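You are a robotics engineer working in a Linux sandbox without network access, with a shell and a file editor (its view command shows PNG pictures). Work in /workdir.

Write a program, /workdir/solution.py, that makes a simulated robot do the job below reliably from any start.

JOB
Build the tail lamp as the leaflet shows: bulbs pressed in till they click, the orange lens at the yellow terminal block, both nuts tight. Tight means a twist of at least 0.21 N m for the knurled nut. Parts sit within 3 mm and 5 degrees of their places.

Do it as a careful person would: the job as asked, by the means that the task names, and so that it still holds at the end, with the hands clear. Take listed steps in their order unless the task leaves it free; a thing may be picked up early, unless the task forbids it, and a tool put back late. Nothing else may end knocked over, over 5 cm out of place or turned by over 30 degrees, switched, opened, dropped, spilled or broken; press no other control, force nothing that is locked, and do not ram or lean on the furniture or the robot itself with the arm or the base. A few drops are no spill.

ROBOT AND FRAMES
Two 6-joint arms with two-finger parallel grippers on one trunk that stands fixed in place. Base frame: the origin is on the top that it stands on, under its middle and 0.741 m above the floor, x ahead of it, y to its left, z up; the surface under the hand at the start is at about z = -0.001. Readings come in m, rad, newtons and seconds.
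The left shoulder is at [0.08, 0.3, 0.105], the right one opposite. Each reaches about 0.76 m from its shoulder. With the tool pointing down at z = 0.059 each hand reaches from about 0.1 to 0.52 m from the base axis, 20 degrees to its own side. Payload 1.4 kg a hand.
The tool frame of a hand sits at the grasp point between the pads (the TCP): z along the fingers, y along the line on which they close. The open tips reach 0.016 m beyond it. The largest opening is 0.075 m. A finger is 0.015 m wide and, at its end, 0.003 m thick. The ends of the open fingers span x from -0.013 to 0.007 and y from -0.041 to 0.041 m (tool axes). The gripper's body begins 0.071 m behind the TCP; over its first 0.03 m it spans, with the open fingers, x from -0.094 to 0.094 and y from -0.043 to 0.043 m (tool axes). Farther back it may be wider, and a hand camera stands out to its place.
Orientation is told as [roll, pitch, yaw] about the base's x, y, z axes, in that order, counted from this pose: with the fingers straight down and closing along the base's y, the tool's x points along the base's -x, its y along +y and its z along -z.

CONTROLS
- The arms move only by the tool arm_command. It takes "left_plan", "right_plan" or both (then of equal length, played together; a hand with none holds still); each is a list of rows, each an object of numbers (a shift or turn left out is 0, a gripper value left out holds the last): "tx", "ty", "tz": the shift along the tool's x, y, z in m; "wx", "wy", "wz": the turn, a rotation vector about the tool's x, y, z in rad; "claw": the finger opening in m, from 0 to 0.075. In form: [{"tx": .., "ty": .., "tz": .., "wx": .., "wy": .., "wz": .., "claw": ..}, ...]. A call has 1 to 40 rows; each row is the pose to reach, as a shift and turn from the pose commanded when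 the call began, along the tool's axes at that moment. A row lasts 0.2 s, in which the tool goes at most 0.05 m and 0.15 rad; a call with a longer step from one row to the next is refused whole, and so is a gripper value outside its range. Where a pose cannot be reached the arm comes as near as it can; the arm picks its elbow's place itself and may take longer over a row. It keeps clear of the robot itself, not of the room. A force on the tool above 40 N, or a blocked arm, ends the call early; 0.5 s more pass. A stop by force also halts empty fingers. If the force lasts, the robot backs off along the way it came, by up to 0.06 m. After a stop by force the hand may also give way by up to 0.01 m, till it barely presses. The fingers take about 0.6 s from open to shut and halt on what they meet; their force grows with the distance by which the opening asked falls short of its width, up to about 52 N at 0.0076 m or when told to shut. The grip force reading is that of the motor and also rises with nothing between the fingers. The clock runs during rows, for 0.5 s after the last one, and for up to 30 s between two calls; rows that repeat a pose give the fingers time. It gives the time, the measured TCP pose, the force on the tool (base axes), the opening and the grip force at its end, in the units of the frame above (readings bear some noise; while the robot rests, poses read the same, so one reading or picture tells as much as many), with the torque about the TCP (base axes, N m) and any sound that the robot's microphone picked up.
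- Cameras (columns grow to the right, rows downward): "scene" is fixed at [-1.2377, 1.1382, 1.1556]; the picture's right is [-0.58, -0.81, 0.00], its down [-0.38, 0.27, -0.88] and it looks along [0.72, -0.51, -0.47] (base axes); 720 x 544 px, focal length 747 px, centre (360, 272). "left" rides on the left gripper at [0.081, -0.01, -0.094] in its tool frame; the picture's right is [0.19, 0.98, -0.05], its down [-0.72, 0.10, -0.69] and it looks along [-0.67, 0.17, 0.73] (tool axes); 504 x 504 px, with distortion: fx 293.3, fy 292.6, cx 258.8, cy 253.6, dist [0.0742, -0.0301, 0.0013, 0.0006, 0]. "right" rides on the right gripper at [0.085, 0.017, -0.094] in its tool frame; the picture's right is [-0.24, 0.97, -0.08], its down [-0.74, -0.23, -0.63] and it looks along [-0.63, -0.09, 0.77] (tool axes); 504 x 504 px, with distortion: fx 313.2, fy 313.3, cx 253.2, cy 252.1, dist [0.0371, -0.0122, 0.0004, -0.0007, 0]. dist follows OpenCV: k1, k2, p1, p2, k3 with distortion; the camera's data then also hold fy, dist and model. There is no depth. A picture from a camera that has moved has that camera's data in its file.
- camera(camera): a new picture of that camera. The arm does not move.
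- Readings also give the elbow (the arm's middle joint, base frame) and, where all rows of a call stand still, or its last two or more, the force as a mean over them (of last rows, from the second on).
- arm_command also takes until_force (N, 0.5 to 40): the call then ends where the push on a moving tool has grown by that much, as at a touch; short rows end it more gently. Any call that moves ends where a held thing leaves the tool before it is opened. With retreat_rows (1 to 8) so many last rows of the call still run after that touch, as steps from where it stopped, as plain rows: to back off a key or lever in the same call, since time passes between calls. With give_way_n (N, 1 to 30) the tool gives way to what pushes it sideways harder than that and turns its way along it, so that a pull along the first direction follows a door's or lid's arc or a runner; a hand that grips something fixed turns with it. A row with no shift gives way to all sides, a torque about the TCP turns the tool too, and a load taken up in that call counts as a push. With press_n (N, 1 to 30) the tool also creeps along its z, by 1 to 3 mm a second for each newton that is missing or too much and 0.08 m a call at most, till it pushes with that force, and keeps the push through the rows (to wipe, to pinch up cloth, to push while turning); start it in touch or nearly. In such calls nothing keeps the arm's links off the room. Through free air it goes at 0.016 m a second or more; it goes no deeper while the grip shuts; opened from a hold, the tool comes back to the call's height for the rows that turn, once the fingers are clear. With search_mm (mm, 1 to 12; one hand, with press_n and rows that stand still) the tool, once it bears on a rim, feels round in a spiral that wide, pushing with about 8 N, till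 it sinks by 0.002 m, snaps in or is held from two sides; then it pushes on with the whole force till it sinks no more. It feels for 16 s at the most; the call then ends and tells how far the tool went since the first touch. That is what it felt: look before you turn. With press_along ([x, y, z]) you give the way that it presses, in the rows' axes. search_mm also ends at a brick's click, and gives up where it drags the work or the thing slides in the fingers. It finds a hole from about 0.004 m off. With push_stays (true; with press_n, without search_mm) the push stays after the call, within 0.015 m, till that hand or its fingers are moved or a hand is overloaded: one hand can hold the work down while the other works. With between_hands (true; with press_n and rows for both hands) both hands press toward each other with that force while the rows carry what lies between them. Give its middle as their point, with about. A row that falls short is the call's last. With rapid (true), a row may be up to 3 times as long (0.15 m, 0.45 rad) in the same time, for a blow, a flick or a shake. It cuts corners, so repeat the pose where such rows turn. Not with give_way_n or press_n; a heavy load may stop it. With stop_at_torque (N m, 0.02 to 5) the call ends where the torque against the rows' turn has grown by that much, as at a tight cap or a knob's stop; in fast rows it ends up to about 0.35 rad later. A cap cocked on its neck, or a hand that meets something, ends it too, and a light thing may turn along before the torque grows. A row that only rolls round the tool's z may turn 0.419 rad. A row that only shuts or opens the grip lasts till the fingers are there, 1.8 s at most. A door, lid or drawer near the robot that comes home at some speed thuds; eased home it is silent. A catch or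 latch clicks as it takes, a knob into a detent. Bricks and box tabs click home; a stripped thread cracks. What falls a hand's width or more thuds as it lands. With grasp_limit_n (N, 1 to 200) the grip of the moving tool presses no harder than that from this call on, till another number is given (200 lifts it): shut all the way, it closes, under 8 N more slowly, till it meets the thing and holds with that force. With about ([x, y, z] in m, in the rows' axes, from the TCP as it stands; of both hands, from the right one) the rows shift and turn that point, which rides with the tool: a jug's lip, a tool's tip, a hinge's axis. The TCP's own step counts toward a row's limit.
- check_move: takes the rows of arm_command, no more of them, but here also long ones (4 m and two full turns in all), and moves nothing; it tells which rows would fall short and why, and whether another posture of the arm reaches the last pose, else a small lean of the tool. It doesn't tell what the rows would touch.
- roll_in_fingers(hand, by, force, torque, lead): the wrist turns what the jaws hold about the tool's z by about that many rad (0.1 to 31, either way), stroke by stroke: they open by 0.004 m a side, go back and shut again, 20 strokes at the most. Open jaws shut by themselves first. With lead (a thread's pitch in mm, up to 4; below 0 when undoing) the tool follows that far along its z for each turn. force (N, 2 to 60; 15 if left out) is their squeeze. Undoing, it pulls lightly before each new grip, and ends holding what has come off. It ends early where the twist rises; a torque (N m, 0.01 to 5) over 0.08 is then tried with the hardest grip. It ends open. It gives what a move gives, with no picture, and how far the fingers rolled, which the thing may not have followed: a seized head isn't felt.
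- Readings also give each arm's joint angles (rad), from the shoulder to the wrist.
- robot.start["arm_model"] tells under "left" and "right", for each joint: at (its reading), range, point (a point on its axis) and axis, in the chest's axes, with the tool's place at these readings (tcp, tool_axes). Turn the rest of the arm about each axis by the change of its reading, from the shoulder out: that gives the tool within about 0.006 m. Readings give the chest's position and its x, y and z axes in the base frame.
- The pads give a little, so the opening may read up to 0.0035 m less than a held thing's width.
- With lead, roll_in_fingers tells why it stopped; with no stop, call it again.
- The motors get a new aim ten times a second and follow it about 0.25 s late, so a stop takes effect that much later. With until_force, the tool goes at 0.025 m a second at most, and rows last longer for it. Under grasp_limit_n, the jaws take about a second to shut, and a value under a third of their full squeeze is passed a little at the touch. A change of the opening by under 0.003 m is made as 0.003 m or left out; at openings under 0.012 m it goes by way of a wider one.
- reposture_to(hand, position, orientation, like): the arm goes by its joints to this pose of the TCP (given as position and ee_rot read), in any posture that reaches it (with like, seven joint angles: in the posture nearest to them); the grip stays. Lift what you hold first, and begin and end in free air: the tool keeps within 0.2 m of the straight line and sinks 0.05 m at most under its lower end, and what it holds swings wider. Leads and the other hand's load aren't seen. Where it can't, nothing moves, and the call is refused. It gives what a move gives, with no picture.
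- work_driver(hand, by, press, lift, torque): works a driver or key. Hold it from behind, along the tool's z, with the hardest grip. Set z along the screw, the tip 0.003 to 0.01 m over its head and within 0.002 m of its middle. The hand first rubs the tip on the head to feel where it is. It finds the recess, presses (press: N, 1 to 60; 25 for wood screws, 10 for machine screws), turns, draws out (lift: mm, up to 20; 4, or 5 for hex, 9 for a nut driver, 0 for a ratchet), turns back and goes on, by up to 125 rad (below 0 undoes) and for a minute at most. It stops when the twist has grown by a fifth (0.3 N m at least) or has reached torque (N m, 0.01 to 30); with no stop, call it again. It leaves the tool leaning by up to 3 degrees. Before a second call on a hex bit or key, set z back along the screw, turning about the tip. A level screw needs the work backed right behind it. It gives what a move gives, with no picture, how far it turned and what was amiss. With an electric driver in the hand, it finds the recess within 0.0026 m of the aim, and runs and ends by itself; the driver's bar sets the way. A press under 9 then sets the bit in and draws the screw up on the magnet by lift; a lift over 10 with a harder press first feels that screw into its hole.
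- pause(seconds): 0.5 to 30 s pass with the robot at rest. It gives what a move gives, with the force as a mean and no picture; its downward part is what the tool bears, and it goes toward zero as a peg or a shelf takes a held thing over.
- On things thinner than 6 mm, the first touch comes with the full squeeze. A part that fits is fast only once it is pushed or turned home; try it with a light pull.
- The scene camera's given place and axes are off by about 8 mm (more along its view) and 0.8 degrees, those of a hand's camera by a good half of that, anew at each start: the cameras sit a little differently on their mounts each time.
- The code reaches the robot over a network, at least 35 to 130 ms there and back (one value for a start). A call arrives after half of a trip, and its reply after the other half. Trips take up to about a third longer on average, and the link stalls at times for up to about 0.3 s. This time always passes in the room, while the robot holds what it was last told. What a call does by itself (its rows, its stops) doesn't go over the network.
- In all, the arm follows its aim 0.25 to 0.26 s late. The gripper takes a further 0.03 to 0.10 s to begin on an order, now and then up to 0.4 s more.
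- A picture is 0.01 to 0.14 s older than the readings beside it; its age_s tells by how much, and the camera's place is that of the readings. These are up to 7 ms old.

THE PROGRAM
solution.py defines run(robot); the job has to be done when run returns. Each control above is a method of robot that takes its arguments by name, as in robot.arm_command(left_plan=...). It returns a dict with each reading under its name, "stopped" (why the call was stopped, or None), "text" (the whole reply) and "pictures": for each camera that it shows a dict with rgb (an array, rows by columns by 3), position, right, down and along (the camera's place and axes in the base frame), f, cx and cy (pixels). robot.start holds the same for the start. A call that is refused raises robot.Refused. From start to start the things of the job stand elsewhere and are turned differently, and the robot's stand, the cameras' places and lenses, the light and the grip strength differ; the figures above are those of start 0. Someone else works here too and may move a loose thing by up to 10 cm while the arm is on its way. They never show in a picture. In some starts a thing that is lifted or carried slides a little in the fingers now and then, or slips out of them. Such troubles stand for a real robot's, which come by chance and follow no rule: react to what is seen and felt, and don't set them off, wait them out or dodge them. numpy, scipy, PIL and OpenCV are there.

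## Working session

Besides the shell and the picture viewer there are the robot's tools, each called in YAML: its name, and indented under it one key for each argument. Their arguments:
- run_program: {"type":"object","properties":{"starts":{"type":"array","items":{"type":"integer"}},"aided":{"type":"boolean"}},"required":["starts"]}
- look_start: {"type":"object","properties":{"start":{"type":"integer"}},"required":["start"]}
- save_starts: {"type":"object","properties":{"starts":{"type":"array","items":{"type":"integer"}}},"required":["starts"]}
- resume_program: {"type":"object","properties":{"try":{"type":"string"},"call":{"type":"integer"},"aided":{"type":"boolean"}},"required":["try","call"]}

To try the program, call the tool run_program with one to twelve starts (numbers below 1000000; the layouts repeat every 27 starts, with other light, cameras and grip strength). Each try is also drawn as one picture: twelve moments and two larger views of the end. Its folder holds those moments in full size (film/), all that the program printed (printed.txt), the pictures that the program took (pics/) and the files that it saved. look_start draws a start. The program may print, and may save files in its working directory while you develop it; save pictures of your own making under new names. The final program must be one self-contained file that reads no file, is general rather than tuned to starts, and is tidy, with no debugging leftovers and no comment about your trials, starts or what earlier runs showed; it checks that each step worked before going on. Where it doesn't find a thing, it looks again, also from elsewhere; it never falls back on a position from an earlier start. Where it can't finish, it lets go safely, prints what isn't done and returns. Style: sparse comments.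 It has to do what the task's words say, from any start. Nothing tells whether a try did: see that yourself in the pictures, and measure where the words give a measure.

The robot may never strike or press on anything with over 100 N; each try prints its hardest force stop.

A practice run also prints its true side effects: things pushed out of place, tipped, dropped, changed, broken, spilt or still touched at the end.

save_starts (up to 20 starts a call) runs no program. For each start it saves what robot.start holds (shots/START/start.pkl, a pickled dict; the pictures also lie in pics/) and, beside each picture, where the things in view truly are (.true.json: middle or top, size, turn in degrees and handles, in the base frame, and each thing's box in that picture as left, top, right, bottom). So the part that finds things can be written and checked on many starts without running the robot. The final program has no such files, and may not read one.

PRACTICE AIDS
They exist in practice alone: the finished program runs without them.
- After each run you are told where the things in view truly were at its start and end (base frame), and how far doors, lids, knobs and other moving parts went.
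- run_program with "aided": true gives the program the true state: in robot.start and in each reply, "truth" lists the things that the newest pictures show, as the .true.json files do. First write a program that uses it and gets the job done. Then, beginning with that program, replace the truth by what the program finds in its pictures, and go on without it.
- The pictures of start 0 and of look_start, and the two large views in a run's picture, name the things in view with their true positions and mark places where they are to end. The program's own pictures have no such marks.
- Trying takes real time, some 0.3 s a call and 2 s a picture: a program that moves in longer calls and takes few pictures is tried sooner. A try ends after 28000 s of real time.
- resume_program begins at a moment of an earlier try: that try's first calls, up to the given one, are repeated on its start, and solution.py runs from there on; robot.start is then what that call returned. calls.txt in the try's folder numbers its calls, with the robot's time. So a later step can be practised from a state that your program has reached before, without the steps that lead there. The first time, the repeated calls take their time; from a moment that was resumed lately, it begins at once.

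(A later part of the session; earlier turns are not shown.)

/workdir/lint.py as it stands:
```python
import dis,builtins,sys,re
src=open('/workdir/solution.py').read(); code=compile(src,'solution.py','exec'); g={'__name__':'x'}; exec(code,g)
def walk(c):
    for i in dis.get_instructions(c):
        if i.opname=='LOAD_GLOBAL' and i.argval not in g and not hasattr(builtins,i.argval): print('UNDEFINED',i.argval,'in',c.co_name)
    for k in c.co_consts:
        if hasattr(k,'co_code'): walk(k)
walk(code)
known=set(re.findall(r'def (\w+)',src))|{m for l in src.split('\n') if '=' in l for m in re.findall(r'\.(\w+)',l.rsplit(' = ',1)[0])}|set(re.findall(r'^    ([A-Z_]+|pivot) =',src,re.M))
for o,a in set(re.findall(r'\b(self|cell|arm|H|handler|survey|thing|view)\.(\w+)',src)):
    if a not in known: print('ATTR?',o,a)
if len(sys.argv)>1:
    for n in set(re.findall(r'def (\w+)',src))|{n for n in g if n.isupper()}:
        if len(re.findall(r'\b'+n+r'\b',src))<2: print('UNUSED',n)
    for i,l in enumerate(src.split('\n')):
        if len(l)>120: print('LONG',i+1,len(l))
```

```bash
cd /workdir; cat dev/r_x.py; cat dev/drop.py; cat dev/hooks.py; cat build.sh
```

```text
def run(robot):
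    try:
        job = resume(robot, '048', 206); cell = job.cell
        DROPS['reflector'] = [1.0]; DROPS['bulb'] = [0.5, 0.9]; DROPS['gasket'] = [0.93]
        job.fittings = job.fittings[:2] + job.fittings[4:5]
        job.work()
    except Exception: say('EXC', traceback.format_exc())
    pickle.dump(CELL[0].robot.log, open('calls.pkl', 'wb'))
DROPS = {}
_follow = Arm.follow
def follow(self, way, speed=0.15, **o):
    if self.held and DROPS.get(self.held.name) and sys._getframe(2).f_code.co_name == 'bring':
        f = DROPS[self.held.name].pop(0)
        _follow(self, way[:max(2, int(len(way) * f))], speed, **o)
        say(self.robot.n, 'DROP', self.held.name, rel(CELL[0], self.held))
        self.fingers(0.075); self.fingers(0)
        return False
    return _follow(self, way, speed, **o)
Arm.follow = follow
class Spy:
    def __init__(self, robot, n=0):
        self.r, self.n, self.start, self.Refused, self.log, self.truth = robot, n, robot.start, robot.Refused, [], {}
    def __getattr__(self, name):
        f = getattr(self.r, name)
        def call(**k):
            self.n += 1
            r = f(**k)
            for t in r.get('truth', []): self.truth[t['name']] = t
            if name in ('check_move', 'camera') and 'heard' in r['text']: say(self.n, name, 'heard', r.get('heard'))
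            if name == 'check_move':
                if 'fall short' in r['text']: say(self.n, 'CHECK', r['text'][:260])
            elif name != 'camera':
                self.log.append((self.n, name, k, {a: b for a, b in r.items() if a not in ('pictures', 'truth')}))
                odd = {a: b for a, b in r.items() if not a.startswith(('left_', 'right_', 'chest', 'time', 'text', 'pictures', 'truth', 'head')) and 'joints allow' not in a and b}
                if odd: say(self.n, name, odd)
            return r
        return call
SHOT = [0]
def snap(cell, views, things, tag, point=None, scale=2):
    ims = [overlay(v, things, cell.things, scale, None if point is None else (point, 800)) for v in views]
    SHOT[0] += 1; cv2.imwrite(f'o{cell.robot.n:04d}_{tag.replace(" ", "_")}.jpg', np.hstack(ims))
def rel(cell, t):
    M = inv(cell.housing.T) @ t.T
    return f'{M[:3, 3] / cell.k} ax {np.degrees(M[:2, 2])} yaw {np.degrees(np.arctan2(M[1, 0], M[0, 0])):.2f}'
def _wrap(cls, name, after):
    f = getattr(cls, name)
    def g(self, *a, **k):
        r = f(self, *a, **k); after(self, r, *a, **k); return r
    setattr(cls, name, g)
def _obs(self, views, arm):
    c, t = self.cell, arm.held
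    dump((c, views, t, arm), c.robot, f'd{c.robot.n:04d}_obs.pkl')
    say(c.robot.n, 'observe', t.name, rel(c, t), 'sup', np.array([support(x, [v], c.things) for x in (t, c.housing) for v in views]).ravel(), 'trim', twist_of(arm.trim, arm.tool[:3, 3]) * 1e3, 'grip', arm.grip[:3, 3] * 1e3, np.degrees(turn_of(arm.grip[:3, :3] @ FINGERS_DOWN)), 'H', c.housing.T[:2, 3] * 1e3)
    snap(c, views, c.lamp + [t], 'obs_' + t.name, *((None, 2) if t.kind in PLATES else (t.T[:3, 3], 3)))
_wrap(Hands, 'observe', _obs)
_settle = Arm.settle
def settle(self, T, points, tol, *a, **k):
    n, e = self.robot.n, self.error(T, points, tol); r = _settle(self, T, points, tol, *a, **k)
    say(self.robot.n, '  settle', self.side, f'{e:.1f} -> {self.error(T, points, tol):.1f} in', self.robot.n - n, ((put(T, points) - put(self.tool, points)) * 1e3).ravel()); return r
Arm.settle = settle
_track = track
def track(thing, views, scene, doubt, **k):
    T = thing.T; r = _track(thing, views, scene, doubt, **k)
    caller = sys._getframe(1).f_code.co_name.replace("approach", "grasp")
    if caller != 'examine':
        if caller != 'check_hold' or r < 0.65: say('  track', caller, thing.name, f'{r:.2f} credit {credit(thing, views, scene) if thing.name in MARKS else 0:.2f}', twist_of(thing.T @ inv(T), thing.pivot) * 1e3)
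        if caller != 'check_hold' or r < 0.65: snap(CELL[0], views, [thing], caller + '_' + thing.name)
        if caller == 'verify': say(CELL[0].robot.n, 'VERIFY', thing.name, f'{r:.2f}', rel(CELL[0], thing))
        if caller != 'check_hold' or r < 0.6: dump((CELL[0], views, thing, T), CELL[0].robot, f'd{CELL[0].robot.n:04d}_{caller}.pkl')
    return r
CELL = [None]
def save(cell, tag, *more):
    dump((cell, cell.robot.n, cell.robot.start, more), cell.robot, f'ck_{tag}.pkl'); say('CHECKPOINT', tag, cell.robot.n)
def restore(robot, run, tag):
    spy = Spy(robot)
    cell, spy.n, spy.start, more = load(f'/workdir/runs/{run}_start{os.getcwd().split("start")[-1].split("_")[0]}/ck_{tag}.pkl', spy)
    CELL[0] = cell; cell.__dict__.setdefault('failed_grips', [])
    for a in cell.arms: a.ahead = []; a.__dict__.setdefault('placed', False); a.at_rest = False
    for t in cell.lamp:
        if t.seat is None and t.kind in ('housing', 'block'): t.seat = t.relative
    return (cell, *more)
def holes(cell, t):
    M = inv(cell.housing.T) @ t.T
    P = put(M, np.outer(STUDS, X) * cell.k) / cell.k
    P = P[np.argsort(P[:, 0])]
    return f'{(P - np.outer(STUDS, X) - 55.9 * Z).ravel()} roll {np.degrees(M[1, 2]):.1f}'
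def _before(cls, name, before):
    f = getattr(cls, name)
    def g(self, *a, **k):
        before(self, *a, **k); return f(self, *a, **k)
    setattr(cls, name, g)
JOB = [None]
def left_to_do(job): return [(f.name, f.x) for f in job.undone]
def _att(self):
    say(self.cell.robot.n, 'STEP', self.name, self.x, f'cpu {time.process_time():.0f}'); save(self.cell, f'{self.cell.robot.n}', left_to_do(JOB[0]))
_before(Fitting, 'attempt', _att)
_before(Fitting, 'enter', lambda s: save(s.cell, f'{s.cell.robot.n}', left_to_do(JOB[0])))
_before(Fitting, 'screw_on', lambda s: save(s.cell, f'{s.cell.robot.n}', left_to_do(JOB[0])))
def print(*a): say(CELL[0].robot.n, 'PRINT', *a)
_before(Hands, 'grasp', lambda s, arm, t, plan: say(s.cell.robot.n, 'GRASP', arm.side, t.name, t.pivot * 1e3, t.axis, f'cost {plan[0]:.1f} tilt', np.degrees(plan[2][0, 2]).round(), 'gap', round(plan[3] * 1e3)))
_examine = Survey.examine
SEEN = []
def examine(self, thing, views):
    r = _examine(self, thing, views); SEEN.append((r, thing)); return r
Survey.examine = examine
def _search(self, r, name, places, views, wanted=1, guesses=()):
    c = self.cell; say(c.robot.n, 'SEARCH', name, [t.pivot * 1e3 for t in r], np.array(sorted([m for m, _ in SEEN])[::-1][:wanted + 2]), f'cpu {time.process_time():.0f}'); SEEN.clear()
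    if sys._getframe(2).f_code.co_name == 'hunt':
        snap(c, views, r + c.lamp, 'hunt_' + name); dump((c, views, name, places[::7], r), c.robot, f'd{c.robot.n:04d}_hunt.pkl')
_wrap(Survey, 'search', _search)
def begin(robot):
    job = JOB[0] = Job(Spy(robot)); CELL[0] = job.cell; job.prepare(); save(job.cell, 'survey', left_to_do(job))
    return job
def resume(robot, run, tag):
    cell, steps = restore(robot, run, tag)
    job = JOB[0] = Job.__new__(Job); job.cell, job.hands = cell, Hands(cell)
    job.fittings = [Fitting(cell, *s) for s in Job.STEPS]
    for f in job.fittings:
        if (f.name, f.x) not in steps: f.thing = min((t for t in cell.lamp if t.name == f.name), key=lambda t: abs(t.seat[0, 3] / cell.k - f.x))
    return job
_turn_nut = Fitting.turn_nut
def turn_nut(self, stroke, near):
    log = self.cell.robot.log; n = len(log); r = _turn_nut(self, stroke, near)
    say(self.cell.robot.n, 'TURN', f'{self.place_of(self.thing)[1]:.1f}', len(stroke), r, ' '.join(f'{e[3][self.arm.side + "_moment"][2] * 100:.0f}' for e in log[n + 1:]))
    return r
Fitting.turn_nut = turn_nut
_lift = Hands.lift
def lift(self, arm):
    log = self.cell.robot.log; n = len(log); z = arm.reading[2, 3]; name = arm.held.name
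    try: _lift(self, arm)
    finally:
        r = log[n][3]
        if name in PLATES: say(self.cell.robot.n, 'LIFT', name, f"{(r[arm.side + '_position'][2] - z) * 1e3:.1f}", r[arm.side + '_contact_force'], r[arm.side + '_moment'])
Hands.lift = lift
def _prep(self, r): save(self.cell, 'survey', left_to_do(self))
_wrap(Job, 'prepare', _prep)
def _init(self, r, robot): JOB[0] = self; CELL[0] = self.cell
_wrap(Job, '__init__', _init)
#!/bin/bash
cd /workdir; cat src/[a-h]_*.py > solution.py
for f in "$@"; do cat dev/$f.py >> solution.py; done
python3 lint.py
```

```bash
cd /workdir; cat src/g_hands.py src/h_job.py
```

```text
# ---------------------------------------------------------------- handling the parts

HOVER = 0.04
ROUGH = (1.2 * MM, 1.2 * MM, 0.04)
WIDTH = {'lens': 41, 'bulb': 22, 'nut': 26, **dict.fromkeys(PLATES, 56)}
SQUEEZE = {'lens': 25, 'bulb': 35, 'nut': 30, **dict.fromkeys(PLATES, 35)}
FINGERTIPS_AT = {'lens': 13, 'nut': 6, **dict.fromkeys(PLATES, -3.5)}


def feet(kind):
    return np.outer(STUDS, X) if kind in PLATES else ring(WIDTH[kind] / 2.5, 0, 4)


def grips(thing, lean):
    """The ways to hold a part leaning by up to so many degrees, as its poses in the tool's frame, and their costs."""
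    kind, k = thing.kind, thing.k
    tilt, offset, short = grid(np.radians(np.arange(-lean, lean + 1, 5)),
                               (0, 20, 40, 55, 70, 85) if kind in PLATES else (0,),
                               (0, 2.5) if kind == 'bulb' and lean > 90 else (0,)).T
    overhang = (TIP - PAD[2]) * np.cos(tilt) + np.maximum(0.007 * np.sin(tilt), -0.004 * np.sin(tilt))
    height = GLASS * k if kind == 'bulb' else FINGERTIPS_AT[kind] * k + overhang
    held_at = np.outer(offset * k, -X) + np.outer(height, Z)
    ways = pose(PAD + np.outer(short * MM, Z), about(Y, tilt) @ FINGERS_DOWN) @ pose(-held_at)
    return ways, (tilt / (0.5 if lean < 40 else 1.5)) ** 2 + (offset / 60) ** 2 + short


class Hands:
    def __init__(self, cell):
        self.cell = cell

    def postures(self, arm, thing, T, ways, lift=HOVER):
        """For each way to hold a part that is at T: the cost of its best turn about its own axis, that pose,
        and the room beside the fingers."""
        cell, gap, flat = self.cell, WIDTH[thing.kind] * thing.k + 0.006, thing.kind in PLATES
        if not flat:
            T = pose(T[:3, 3], swing(Z, T[:3, 2]) @ about(Z, np.arctan2(T[1, 2], T[0, 2])))
        poses = T @ pose(R=about(Z, np.arange(0, 6.28, np.pi if flat else np.pi / 12)))
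        tools = shifted(poses @ inv(ways)[:, None], 0.006 * flat * Z).reshape(-1, 4, 4)
        q, above = arm.joints_for(tools), arm.joints_for(shifted(tools, lift * Z))
        leeway = np.minimum(arm.leeway(q), arm.leeway(above))
        clear, room = np.where(leeway > 0.04, 1.0, 0), np.zeros(len(q))
        for posture in (q, above):
            ok = clear > 0
            clear[ok] = np.clip(cell.clearance(arm, posture[ok], gap, [thing], cell.table, False), 0, clear[ok])
        beneath = [part for part in cell.lamp if part.reach > 0.1]
        room[ok] = cell.clearance(arm, q[ok], gap, [thing, cell.board, *beneath], -1, False)
        cost = (4 * np.exp(-room / 0.004) + 4 * np.exp(-clear / 0.003) + 4 * np.exp(-leeway / 0.15) + 0.1 * q[:, 5] ** 2
                + (between(tools[:, :3, 2], -Z) / 0.5) ** 2 + (tools[:, 2, 1] / 0.2) ** 2)
        cost[clear == 0] = np.inf
        for failed in cell.failed_grips:
            cost += 6 * np.exp(-norm(twist_of(tools @ inv(failed), failed[:3, 3]) / np.repeat([0.03, 0.4], 3), axis=1))
        cost, room = cost.reshape(len(ways), -1), room.reshape(len(ways), -1)
        best = cost.argmin(1)
        return cost.min(1), poses[best], room[np.arange(len(ways)), best]

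    def plan(self, arm, thing, T, lean, goals=(), lift=HOVER):
        """The best grip on a part at T that also serves at a goal: cost, the part's pose, the grip, the opening."""
        ways, awkward = grips(thing, lean)
        cost, poses, room = self.postures(arm, thing, T, ways)
        ok = np.isfinite(cost)
        if len(goals) and ok.any():
            cost[ok] += np.min([self.postures(arm, thing, goal, ways[ok], lift)[0] for goal in goals], 0)
        best = (cost + awkward).argmin()
        gap = WIDTH[thing.kind] * thing.k + np.clip(room[best] + 0.003, 0.005, 0.016)
        return cost[best] + awkward[best], poses[best], ways[best], min(gap, 0.075)

    def approach(self, arm, thing, grip, gap):
        """Takes the open hand over the part, finds it afresh, and returns the hand's pose for the grip."""
        cell = self.cell
        cell.travel(arm, arm.joints_for(shifted(thing.T @ inv(grip), HOVER * Z)), gap)
        doubt = spread(0.0025, 0.003 if thing.kind in PLATES else 0.001, 0.02, 0.03)
        share = track(thing, [cell.photo(arm)], cell.things, doubt, draws=400, count=1)
        tool = thing.T @ inv(grip)
        if share < 0.47:
            cell.failed_grips.append(tool)
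            raise Lost(thing, 'is no longer where it was seen')
        return tool

    def grasp(self, arm, thing, plan):
        cell, flat = self.cell, thing.kind in PLATES
        _, thing.T, grip, gap = plan
        tool = self.approach(arm, thing, grip, gap)
        arm.glide(shifted(tool, 0.02 * Z))
        arm.settle(shifted(tool, 0.02 * Z), [PAD], (1.5 * MM, 4 * MM, 0.05), 4)
        arm.glide(shifted(tool, 0.001 * Z), 0.03)
        arm.settle(tool, [PAD], ROUGH, 5)
        reached = arm.error(tool, [PAD], (0.0045, 0.0035 + 0.003 * flat, 0.1)) < 1
        if reached:
            arm.fingers(0, SQUEEZE[thing.kind])
        if not reached or abs(arm.gap + 0.001 - WIDTH[thing.kind] * thing.k) > 0.004:
            cell.failed_grips.append(tool)
            raise Lost(thing, 'was missed by the fingers' if reached else 'could not be reached as it lies')
        arm.held, arm.grip, arm.clicked = thing, inv(arm.tool) @ thing.T, False
        arm.grip[1, 3] -= put(arm.grip @ inv(grip), PAD)[1]
        arm.bias = arm.bias + arm.burden(arm.q)

    def lift(self, arm):
        start, thing = arm.tool, arm.held
        arm.rise(HOVER / 2, 0.03, free=False)
        if arm.tool[2, 3] < start[2, 3] + 0.013 and abs(arm.force[2]) > 4:
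            arm.glide(start, 0.02, free=False)
            self.release(arm)
            if thing.kind in PLATES and self.cell.housing.distance(thing.pivot) > 0.1:
                self.prise(arm, thing)
            raise Lost(thing, 'was stuck where it lay')
        arm.rise(start[2, 3] + HOVER - arm.tool[2, 3])
        if not self.holds(arm):
            raise Setback(f'the {thing.name} has slipped')

    def prise(self, arm, plate):
        """Frees a plate that is jammed on its rack: grips its end and rocks on the fingertips, like a claw hammer."""
        gap = WIDTH[plate.kind] * plate.k + 0.012
        ways = pose([-0.003, 0, 0.0045], about(Y, np.radians(range(-15, 36, 10))) @ FINGERS_DOWN)
        ways = ways @ pose(np.array([-106, 0, -2.5]) * plate.k)
        ends = plate.T @ pose(R=about(Z, [0, np.pi]))
        plate.T = max(ends, key=lambda T: arm.leeway(arm.joints_for(T @ inv(ways))).min())
        for _ in range(3):
            tool = self.approach(arm, plate, ways[0], gap)
            arm.glide(shifted(tool, 0.02 * Z))
            arm.glide(shifted(tool, -0.005 * Z), 0.02, free=False)
            arm.fingers(0)
            for tool in plate.T @ inv(ways):
                arm.trace(arm.joints_for(shifted(tool, -0.014 * Z))[None], free=False)
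            self.let_go(arm, gap)

    def drag(self, arm, plate, by):
        """Pulls a plate along the board with the shut fingertips in its middle hole."""
        cell, peg = self.cell, Thing('nut', pose(plate.pivot), plate.k)
        cost, T, grip, _ = self.plan(arm, peg, shifted(peg.T, 0.01 * Z), 20)
        if np.isfinite(cost):
            tool = shifted(T @ inv(grip), plate.pivot - put(T @ inv(grip), TIP * Z))
            cell.park(cell.other(arm))
            cell.travel(arm, arm.joints_for(shifted(tool, HOVER * Z)), 0.003)
            arm.glide(shifted(tool, 0.012 * Z))
            for shift in (-0.006 * Z, by + (cell.board.pivot - plate.pivot) * Z):
                arm.glide(shifted(tool, shift), 0.02, free=False)
            arm.rise(HOVER)

    def holds(self, arm):
        return arm.held is not None and arm.gap > WIDTH[arm.held.kind] * arm.held.k - 0.008

    def hold_doubt(self, arm):
        lean = 0.06 if arm.held.kind == 'bulb' else 0.02
        A = np.kron(np.eye(2), arm.tool[:3, :3])
        A[:3, 3:] = np.cross(arm.tool[:3, :3].T, arm.held.pivot - put(arm.tool, PAD)).T
        return A @ np.diag([0.0012, 0.0004, 0.0012, lean, 0.06, lean]) ** 2 @ A.T

    def check_hold(self, arm, view):
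        """Finds how the part sits in the hand from the hand's own picture."""
        thing, scene, tool = arm.held, self.cell.things, view.T @ inv(arm.mount)
        start = shifted(thing.T, -put(inv(tool), thing.pivot)[1] * tool[:3, 1])
        for widen, enough in ((1, 0.55), (9, 0.55), (1, 0.4)) if self.holds(arm) else ():
            thing.T = start
            if track(thing, [view], scene, widen * self.hold_doubt(arm), draws=200 * widen, count=2) > enough:
                arm.grip = inv(tool) @ thing.T
                return
        raise Setback(f'the {thing.name} has slipped')

    def observe(self, arm):
        """Finds the lamp, the hand and what it holds from both cameras."""
        cell, thing = self.cell, arm.held
        views = [cell.photo(arm), cell.photo(cell.other(arm))]
        self.check_hold(arm, views[0])
        thing.ride(views[0])
        cell.anchor(views)
        if thing.kind == 'bulb':
            axes = unit(np.vstack([ring(0.2 * i, 1, 6 * i) for i in (1, 2, 3)])) @ thing.T[:3, :3].T
            starts = [thing.T] + orient_bulb(thing, axes, views, cell.things)
            best_fit(thing, starts, views, cell.things, 2 * self.hold_doubt(arm))
        cell.anchor(views, {thing: self.hold_doubt(arm)})
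        thing.ride(None)
        arm.grip = inv(arm.tool) @ thing.T
        return views

    def let_go(self, arm, gap):
        arm.bias, arm.held = arm.bias - arm.burden(arm.q), None
        arm.relax()
        arm.fingers(gap)
        arm.rise(0.03)

    def release(self, arm):
        self.let_go(arm, WIDTH[arm.held.kind] * arm.held.k + 0.01)

    def resting_places(self, thing):
        """Poses in which the part could be set down upright."""
        cell = self.cell
        if thing.kind in PLATES:
            return [cell.racks[thing.kind]]
        spots = cell.board.at(grid(np.arange(-180, 181, 20), np.arange(-100, 101, 20), (0,)))
        room = np.min([t.distance(spots + 0.01 * Z) for t in cell.things if t not in (thing, cell.board)], 0)
        handy = np.minimum(room, 0.06) - 0.15 * np.abs(norm(spots - cell.left.base, axis=1) - 0.3)
        return [pose(spots[i]) for i in peaks(spots, handy, 0.06, 7) if room[i] > thing.reach]

    def lying_places(self, arm, bulb):
        """Poses in which a bulb could be laid down, and what it would cost to stand it up from there."""
        lying = pose(GLASS_R * bulb.k * Z, swing(Z, ring(1, 0.18))) @ pose(-GLASS * bulb.k * Z)
        places = self.resting_places(bulb)
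        return [(T, min(self.plan(arm, bulb, T, 60, places)[0], 50)) for place in places[:4] for T in place @ lying]

    def ways_down(self, arm, places):
        options = []
        for T, onward in places:
            cost, poses, _ = self.postures(arm, arm.held, shifted(T, 0.002 * Z), arm.grip[None])
            if np.isfinite(cost[0]):
                options.append((-cost[0] - onward, shifted(poses[0] @ inv(arm.grip), -0.002 * Z)))
        return best_of(options, 6)

    def set_down(self, arm):
        cell, thing = self.cell, arm.held
        tools = self.ways_down(arm, [(T, 0) for T in self.resting_places(thing)])
        if not tools and thing.kind == 'bulb':
            tools = self.ways_down(arm, self.lying_places(arm, thing))
        while tools:
            tool = tools.pop(cell.travel(arm, arm.joints_for(shifted(np.array(tools), HOVER * Z))))
            arm.glide(shifted(tool, 0.012 * Z))
            arm.glide(shifted(tool, -0.003 * Z), 0.02, free=False)
            if arm.tool[2, 3] < tool[2, 3] + 0.008 or not tools:
                return self.release(arm)
            arm.rise(HOVER)
        raise Setback(f'there is no place to lay the {thing.name} down')


# ---------------------------------------------------------------- fitting one part

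# Heights of a part's underside above the housing's foot, in mm: seated, on the rim of its entry, and safely past that.
SEAT = {'reflector': 25, 'bulb': 14, 'gasket': 29, 'lens': 28.5, 'bezel': 38, 'nut': 42.8}
RIM = {'reflector': 56, 'bulb': 25, 'gasket': 56, 'lens': 35, 'bezel': 59, 'nut': 56}
ENTERED = {'reflector': 53, 'bulb': 19.5, 'gasket': 53, 'lens': 31, 'bezel': 53, 'nut': 52}
ABOVE = {**dict.fromkeys(PLATES, 100), 'bulb': 50, 'lens': 66, 'nut': 70}
OVERTRAVEL = {'lens': 0.01, 'bulb': 0.01, 'nut': 0.008, **dict.fromkeys(PLATES, 0.016)}
LEAN = {'bulb': 20, 'nut': 0, 'lens': 35, **dict.fromkeys(PLATES, 35)}  # degrees between hand and part at the seat
MOST_LEAD = np.array([0.002, 0.002, 0, 0, 0, 0.015])
TURN_STEP, PITCH = np.pi / 24, 1.0  # rad, mm
TIGHT = 0.21 + 0.1  # N m, with a margin for the noise in the wrist's reading


class Fitting:
    """One step of the leaflet: a part of that name goes into its seat, x mm along the housing."""

    def __init__(self, cell, name, x):
        self.cell, self.hands, self.survey = cell, Hands(cell), Survey(cell)
        self.name, self.kind, self.x = name, name.split()[-1], x
        self.arm = self.thing = None
        self.attempts, self.felt_home, self.idle_twists = 0, False, [0.1, 0.1]

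    def seat(self, thing=None, height=None):
        """The seat in the housing's frame, or a pose at that height over it, turned as near as may be to the thing."""
        R = np.eye(3) if thing is None else (inv(self.cell.housing.T) @ thing.T)[:3, :3]
        R = about(Z, np.pi * (R[0, 0] < 0)) if self.kind in PLATES else swing(R[:, 2], Z) @ R
        return pose(np.array([self.x, 0, height or SEAT[self.kind]]) * self.cell.k, R)

    @property
    def goal(self):
        return self.cell.housing.T @ self.seat()

    @property
    def lift(self):
        return (ABOVE[self.kind] - SEAT[self.kind] - 6) * self.cell.k

    def place_of(self, thing):
        """How far the part is off the seat's axis, and how high its underside is at its lowest and highest, in mm."""
        P = self.cell.housing.local(thing.at(feet(self.kind)))
        off = P - put(self.seat(thing), feet(self.kind) * thing.k) / thing.k
        return norm(off[:, :2], axis=1).max(), P[:, 2].min(), P[:, 2].max()

    def has_entered(self, thing):
        off, _, high = self.place_of(thing)
        return off < 6 and high < ENTERED[self.kind]

    def attempt(self):
        self.take()
        if not self.has_entered(self.thing):
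            self.hands.lift(self.arm)
            self.hands.check_hold(self.arm, self.cell.photo(self.arm))
            self.bring()
            self.enter()
        {'bulb': self.click_in, 'nut': self.screw_on}.get(self.kind, self.lay_in)()
        self.verify()

    def take(self):
        """Grips the part so that it can go into its seat; if need be, it is first set down in a handier way."""
        over_seat = shifted(self.goal, np.outer([0, 3, 6, 12], Z) * MM)
        loose = [thing for thing in self.survey.gather(self.name, over_seat) if thing.seat is None]
        loose = [thing for thing in loose if self.has_entered(thing)] or loose
        x, y, _ = self.cell.housing.local(loose[0].pivot)
        if self.kind in PLATES and abs(x) < 160 and 25 < abs(y) < 66:
            self.hands.drag(self.cell.left, loose[0], self.cell.housing.T[:3, 1] * (np.sign(y) * 85 - y) * MM)
            raise Lost(loose[0], 'had fallen against the housing')
        for _ in range(4):
            self.arm, self.thing, plan, ready = self.choose(loose)
            self.hands.grasp(self.arm, self.thing, plan)
            if ready:
                return
            self.hands.lift(self.arm)
            self.hands.set_down(self.arm)
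            loose = [self.thing]
        raise Lost(self.thing, 'cannot be gripped in a way that suits its seat')

    def choose(self, loose):
        """The arm, the part and the grip to use, and whether that grip serves at the seat."""
        cell, hands, bulb = self.cell, self.hands, self.kind == 'bulb'
        aims = [(LEAN[self.kind], [self.goal], self.lift), (60 if bulb else 35, hands.resting_places(loose[0]))]
        arms = cell.arms[::-1] if self.kind in PLATES else cell.arms
        for limit, arm, aim in itertools.product((11 if bulb else np.inf, np.inf), arms, aims + [(100,)] * bulb):
            cell.park(cell.other(arm))
            plans = {thing: hands.plan(arm, thing, thing.T, *aim) for thing in loose}
            thing = min(plans, key=lambda thing: plans[thing][0])
            if plans[thing][0] < limit:
                return arm, thing, plans[thing], aim is aims[0]
        raise Lost(loose[0], 'cannot be gripped as it lies')

    def bring(self):
        cell, arm = self.cell, self.arm
        cost, poses, _ = self.hands.postures(arm, self.thing, shifted(self.goal, 0.003 * Z), arm.grip[None], self.lift)
        if np.isinf(cost[0]):
            raise Setback(f'the {self.name} cannot be set in as it is held')
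        descent = arm.joints_for(shifted(poses[0] @ inv(arm.grip), np.outer([self.lift + 0.003, -0.003], Z)))
        cell.travel(arm, descent[0])
        self.watch(0.18, descent[1:])

    def watch(self, distance, postures):
        """Takes the other hand's camera to where it sees the seat, clear of the postures that this arm will take."""
        cell, other = self.cell, self.cell.other(self.arm)
        points = put(shifted(self.goal, 0.6 * self.lift * Z), np.vstack([feet(self.kind), ring(35, 0, 4)]) * cell.k)
        azimuth = np.arctan2(*(other.base - points.mean(0))[1::-1])
        self.arm.ahead = postures
        vantages = cell.vantages(other, points, bearing(azimuth, 0.9), distance, ignore=cell.things)
        self.arm.ahead = []
        if len(vantages):
            cell.travel(other, vantages, 0.075)

    def move_to(self, height, beyond=0.0, lead=np.zeros(6)):
        """Moves the part to that height on the seat's axis; if the aim lies beyond it, it may bear on something."""
        T = self.cell.housing.T @ self.seat(self.thing, height)
        tool = shifted(twist(lead, T[:3, 3]) @ T @ inv(self.arm.grip), -beyond * Z)
        self.arm.glide(tool, 0.02 if beyond else 0.03, free=not beyond)

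    def enter(self):
        """Lowers the part into its entry; where it lands on the rim, lifts it and aims off against the miss."""
        arm, thing, rim, lead = self.arm, self.thing, RIM[self.kind], np.zeros(6)
        for _ in range(16):
            self.check_lenses(self.hands.observe(arm))
            off, low, _ = self.place_of(thing)
            if off > 25:
                self.bring()
            elif off > 4 and low < rim + 2:
                arm.rise(0.02)
            elif off > 4 or low > rim + 35:
                self.move_to(np.clip(low, rim + 12, rim + 24))
            else:
                self.move_to(rim + 5, 0, lead)
                self.move_to(rim, OVERTRAVEL[self.kind], lead)
                if self.kind == 'bulb':
                    arm.press(-6 * Z, thing.pivot)
                else:
                    self.hands.observe(arm)
                if self.has_entered(thing):
                    return
                miss = twist_of(thing.T @ inv(self.cell.housing.T @ self.seat(thing, rim)), thing.T[:3, 3])
                lead = np.clip(lead - 0.5 * miss, -MOST_LEAD, MOST_LEAD)
                self.move_to(rim + 14)
        raise Setback(f'the {self.name} does not go in')

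    def check_lenses(self, views):
        """Till the bezel is on, the lenses lie loose and may be knocked off."""
        for lens in [part for part in self.cell.lamp if part.kind == 'lens' and self.kind != 'nut']:
            share, count = support(lens, views, self.cell.things)
            if count > 40 and share < 0.25:
                raise Lost(lens, 'is no longer in its seat')

    def lay_in(self):
        """Lowers the part to its seat; where it hangs on something, shifts it this way and that."""
        for shift in np.vstack([0 * Z, ring(0.003, 0, 4), ring(0.005, 0, 6)]):
            lead = np.r_[shift, 0, 0, 0]
            if shift.any():
                self.move_to(np.mean(self.place_of(self.thing)[1:]) + 1, 0.001, lead)
            self.move_to(SEAT[self.kind], 0.003, lead)
            if self.place_of(self.thing)[2] < SEAT[self.kind] + 6:
                break
        self.hands.release(self.arm)

    def click_in(self):
        """Presses harder and harder till the bulb clicks; if it stays silent, its height has to show that it is home."""
        arm = self.arm
        pressed = all(arm.clicked or arm.press(-force * Z, self.thing.pivot) for force in (8, 13, 18, 23, 28))
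        tool = arm.tool
        self.hands.release(arm)
        self.felt_home |= arm.clicked
        if not pressed:
            self.cell.failed_grips.append(tool)
            raise Lost(self.thing, 'could not be pressed home')

    def arc(self):
        """The hand's poses, seen from the nut, along the longest free clockwise turn about it."""
        cell, arm = self.cell, self.arm
        tools = pose(R=about(Z, np.arange(0, 6.28, TURN_STEP))) @ inv(grips(self.thing, 0)[0][0])
        q = arm.joints_for(self.thing.T @ tools)
        order = np.argsort(-q[:, 5] * arm.axes[5, 2])
        free = (arm.leeway(q) > 0.08) & (cell.clearance(arm, q, arm.gap, [self.thing], cell.table) > 0.003)
        longest = max(np.split(order, np.flatnonzero(~free[order])), key=len)[1:]
        if len(longest) < 5:
            raise Setback('there is no room to turn the nut')
        return tools[longest]

    def screw_on(self):
        cell, arm, nut = self.cell, self.arm, self.thing
        self.hands.release(arm)
        cell.park(cell.other(arm))
        start = np.mean(self.place_of(nut)[1:])
        nut.T = cell.housing.T @ self.seat(height=start)
        arc, gap = self.arc(), arm.gap
        advance = PITCH * (len(arc) - 1) * TURN_STEP / (2 * np.pi)
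        cell.travel(arm, arm.joints_for(shifted(nut.T @ arc[0], 0.025 * Z)))
        cell.anchor([cell.photo(arm)])
        for height in np.arange(start, SEAT['nut'] - 5, -advance):
            nut.T = cell.housing.T @ self.seat(height=max(height, SEAT['nut']))
            tools = nut.T @ arc
            arm.glide(tools[0], 0.03)
            arm.settle(tools[0], [PAD], ROUGH, 3)
            stroke = arm.joints_for(tools)
            self.felt_home = self.turn_nut(stroke[1:], height - advance < SEAT['nut'] + 0.3)
            if self.felt_home:
                self.hands.let_go(arm, gap)
                return self.watch(0.18, [])
            arm.fingers(gap)
            arm.trace(stroke[-2::-1])
        raise Lost(nut, 'does not get tight')

    def turn_nut(self, stroke, near):
        """Turns with a light grip or, near the seat, firmly and step by step; tells whether the nut is tight."""
        arm, idle, twists = self.arm, np.median(self.idle_twists), [0]
        near = near or self.idle_twists[-1] > idle + 0.08
        arm.fingers(0, 200 if near else 18)
        for part in stroke[:, None] if near else [stroke]:
            if abs(arm.gap + 0.0015 - WIDTH['nut'] * self.cell.k) > 0.003 or not arm.trace(part, free=False):
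                raise Lost(self.thing, 'has slipped from the fingers')
            (twists if near else self.idle_twists).append(arm.moment[2])
            if np.mean(twists[-2:]) > idle + TIGHT:
                return True
        return False

    def verify(self):
        """Checks with both cameras that the part is in its seat; from then on it counts as part of the lamp."""
        cell, thing = self.cell, self.thing
        views = [cell.photo(arm) for arm in cell.arms]
        thing.seat = self.seat(thing)
        thing.ride(cell.housing)
        cell.anchor(views)
        share = track(thing, views, cell.things, spread(0.0002, 0.002, 0.015, 0.003), draws=400, count=2)
        off, low, high = self.place_of(thing)
        enough, leeway = (0.35, 4.5) if self.felt_home else (0.45, 1.8)
        if share < enough or off > 2.5 or max(high - SEAT[self.kind], SEAT[self.kind] - low) > leeway:
            raise Lost(thing, 'does not sit in its place')


# ---------------------------------------------------------------- the job

class Job:
    STEPS = ([('reflector', 0)] + [('bulb', x) for x in SOCKETS] + [('gasket', 0)] + list(zip(LENSES, SOCKETS))
             + [('bezel', 0)] + [('nut', x) for x in STUDS])
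    ATTEMPTS = 10

    def __init__(self, robot):
        self.cell = Cell(robot)
        self.hands = Hands(self.cell)
        self.fittings = [Fitting(self.cell, *step) for step in self.STEPS]

    @property
    def undone(self):
        return [fitting for fitting in self.fittings if fitting.thing not in self.cell.lamp]

    def prepare(self):
        calibration = Calibration(self.cell)
        calibration.run()
        Survey(self.cell).run([view for view, *_ in calibration.sightings])

    def work(self):
        troubled = False
        while self.undone:
            fitting = self.undone[0]
            fitting.attempts += 1
            if fitting.attempts > self.ATTEMPTS:
                raise Setback('too many attempts failed')
            try:
                if troubled:
                    self.recover()
                fitting.attempt()
                troubled = False
            except (Setback, self.cell.robot.Refused) as setback:
                print(f'Setback: {setback}.')
                self.cell.forget(getattr(setback, 'thing', None))
                troubled = True

    def recover(self):
        """Gets both hands empty and up in free air; what they held has to be found again."""
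        cell = self.cell
        for arm in cell.arms:
            thing = arm.held
            if self.hands.holds(arm):
                arm.relax()
                self.hands.lift(arm)
                cell.park(cell.other(arm))
                self.hands.set_down(arm)
            elif arm.tool[2, 3] < cell.floor + 0.05:
                self.hands.let_go(arm, arm.gap + 0.008)
            arm.held = None
            cell.forget(thing)

    def withdraw(self):
        for arm in self.cell.arms[::-1] * 2:
            try:
                self.recover()
                self.cell.park(arm)
            except (Setback, self.cell.robot.Refused) as reason:
                print(f'While withdrawing: {reason}.')


def run(robot):
    job = Job(robot)
    try:
        job.prepare()
        job.work()
    except (Setback, robot.Refused) as reason:
        print(f'Stopped: {reason}.')
    job.withdraw()
    missing = ', '.join(fitting.name for fitting in job.undone)
    print(f'Not fitted: {missing}.' if missing else 'The tail lamp is built.')
```

```bash
cd /workdir; ls runs/048_start199/ | grep ck_; sed -i "s/resume(robot, '048', 206)/resume(robot, '048', 203)/" dev/r_x.py; ./build.sh dbg hooks drop r_x; tail -5 runs/048_start199/log.txt | cut -c1-200
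```

```text
ck_125.pkl
ck_143.pkl
ck_169.pkl
ck_203.pkl
ck_232.pkl
ck_262.pkl
ck_292.pkl
ck_321.pkl
ck_350.pkl
ck_378.pkl
    ~~~~~~~~^^
  File "solution.py", line 2035, in work
    raise Setback('too many attempts failed')
<run_path>.Setback: too many attempts failed
```

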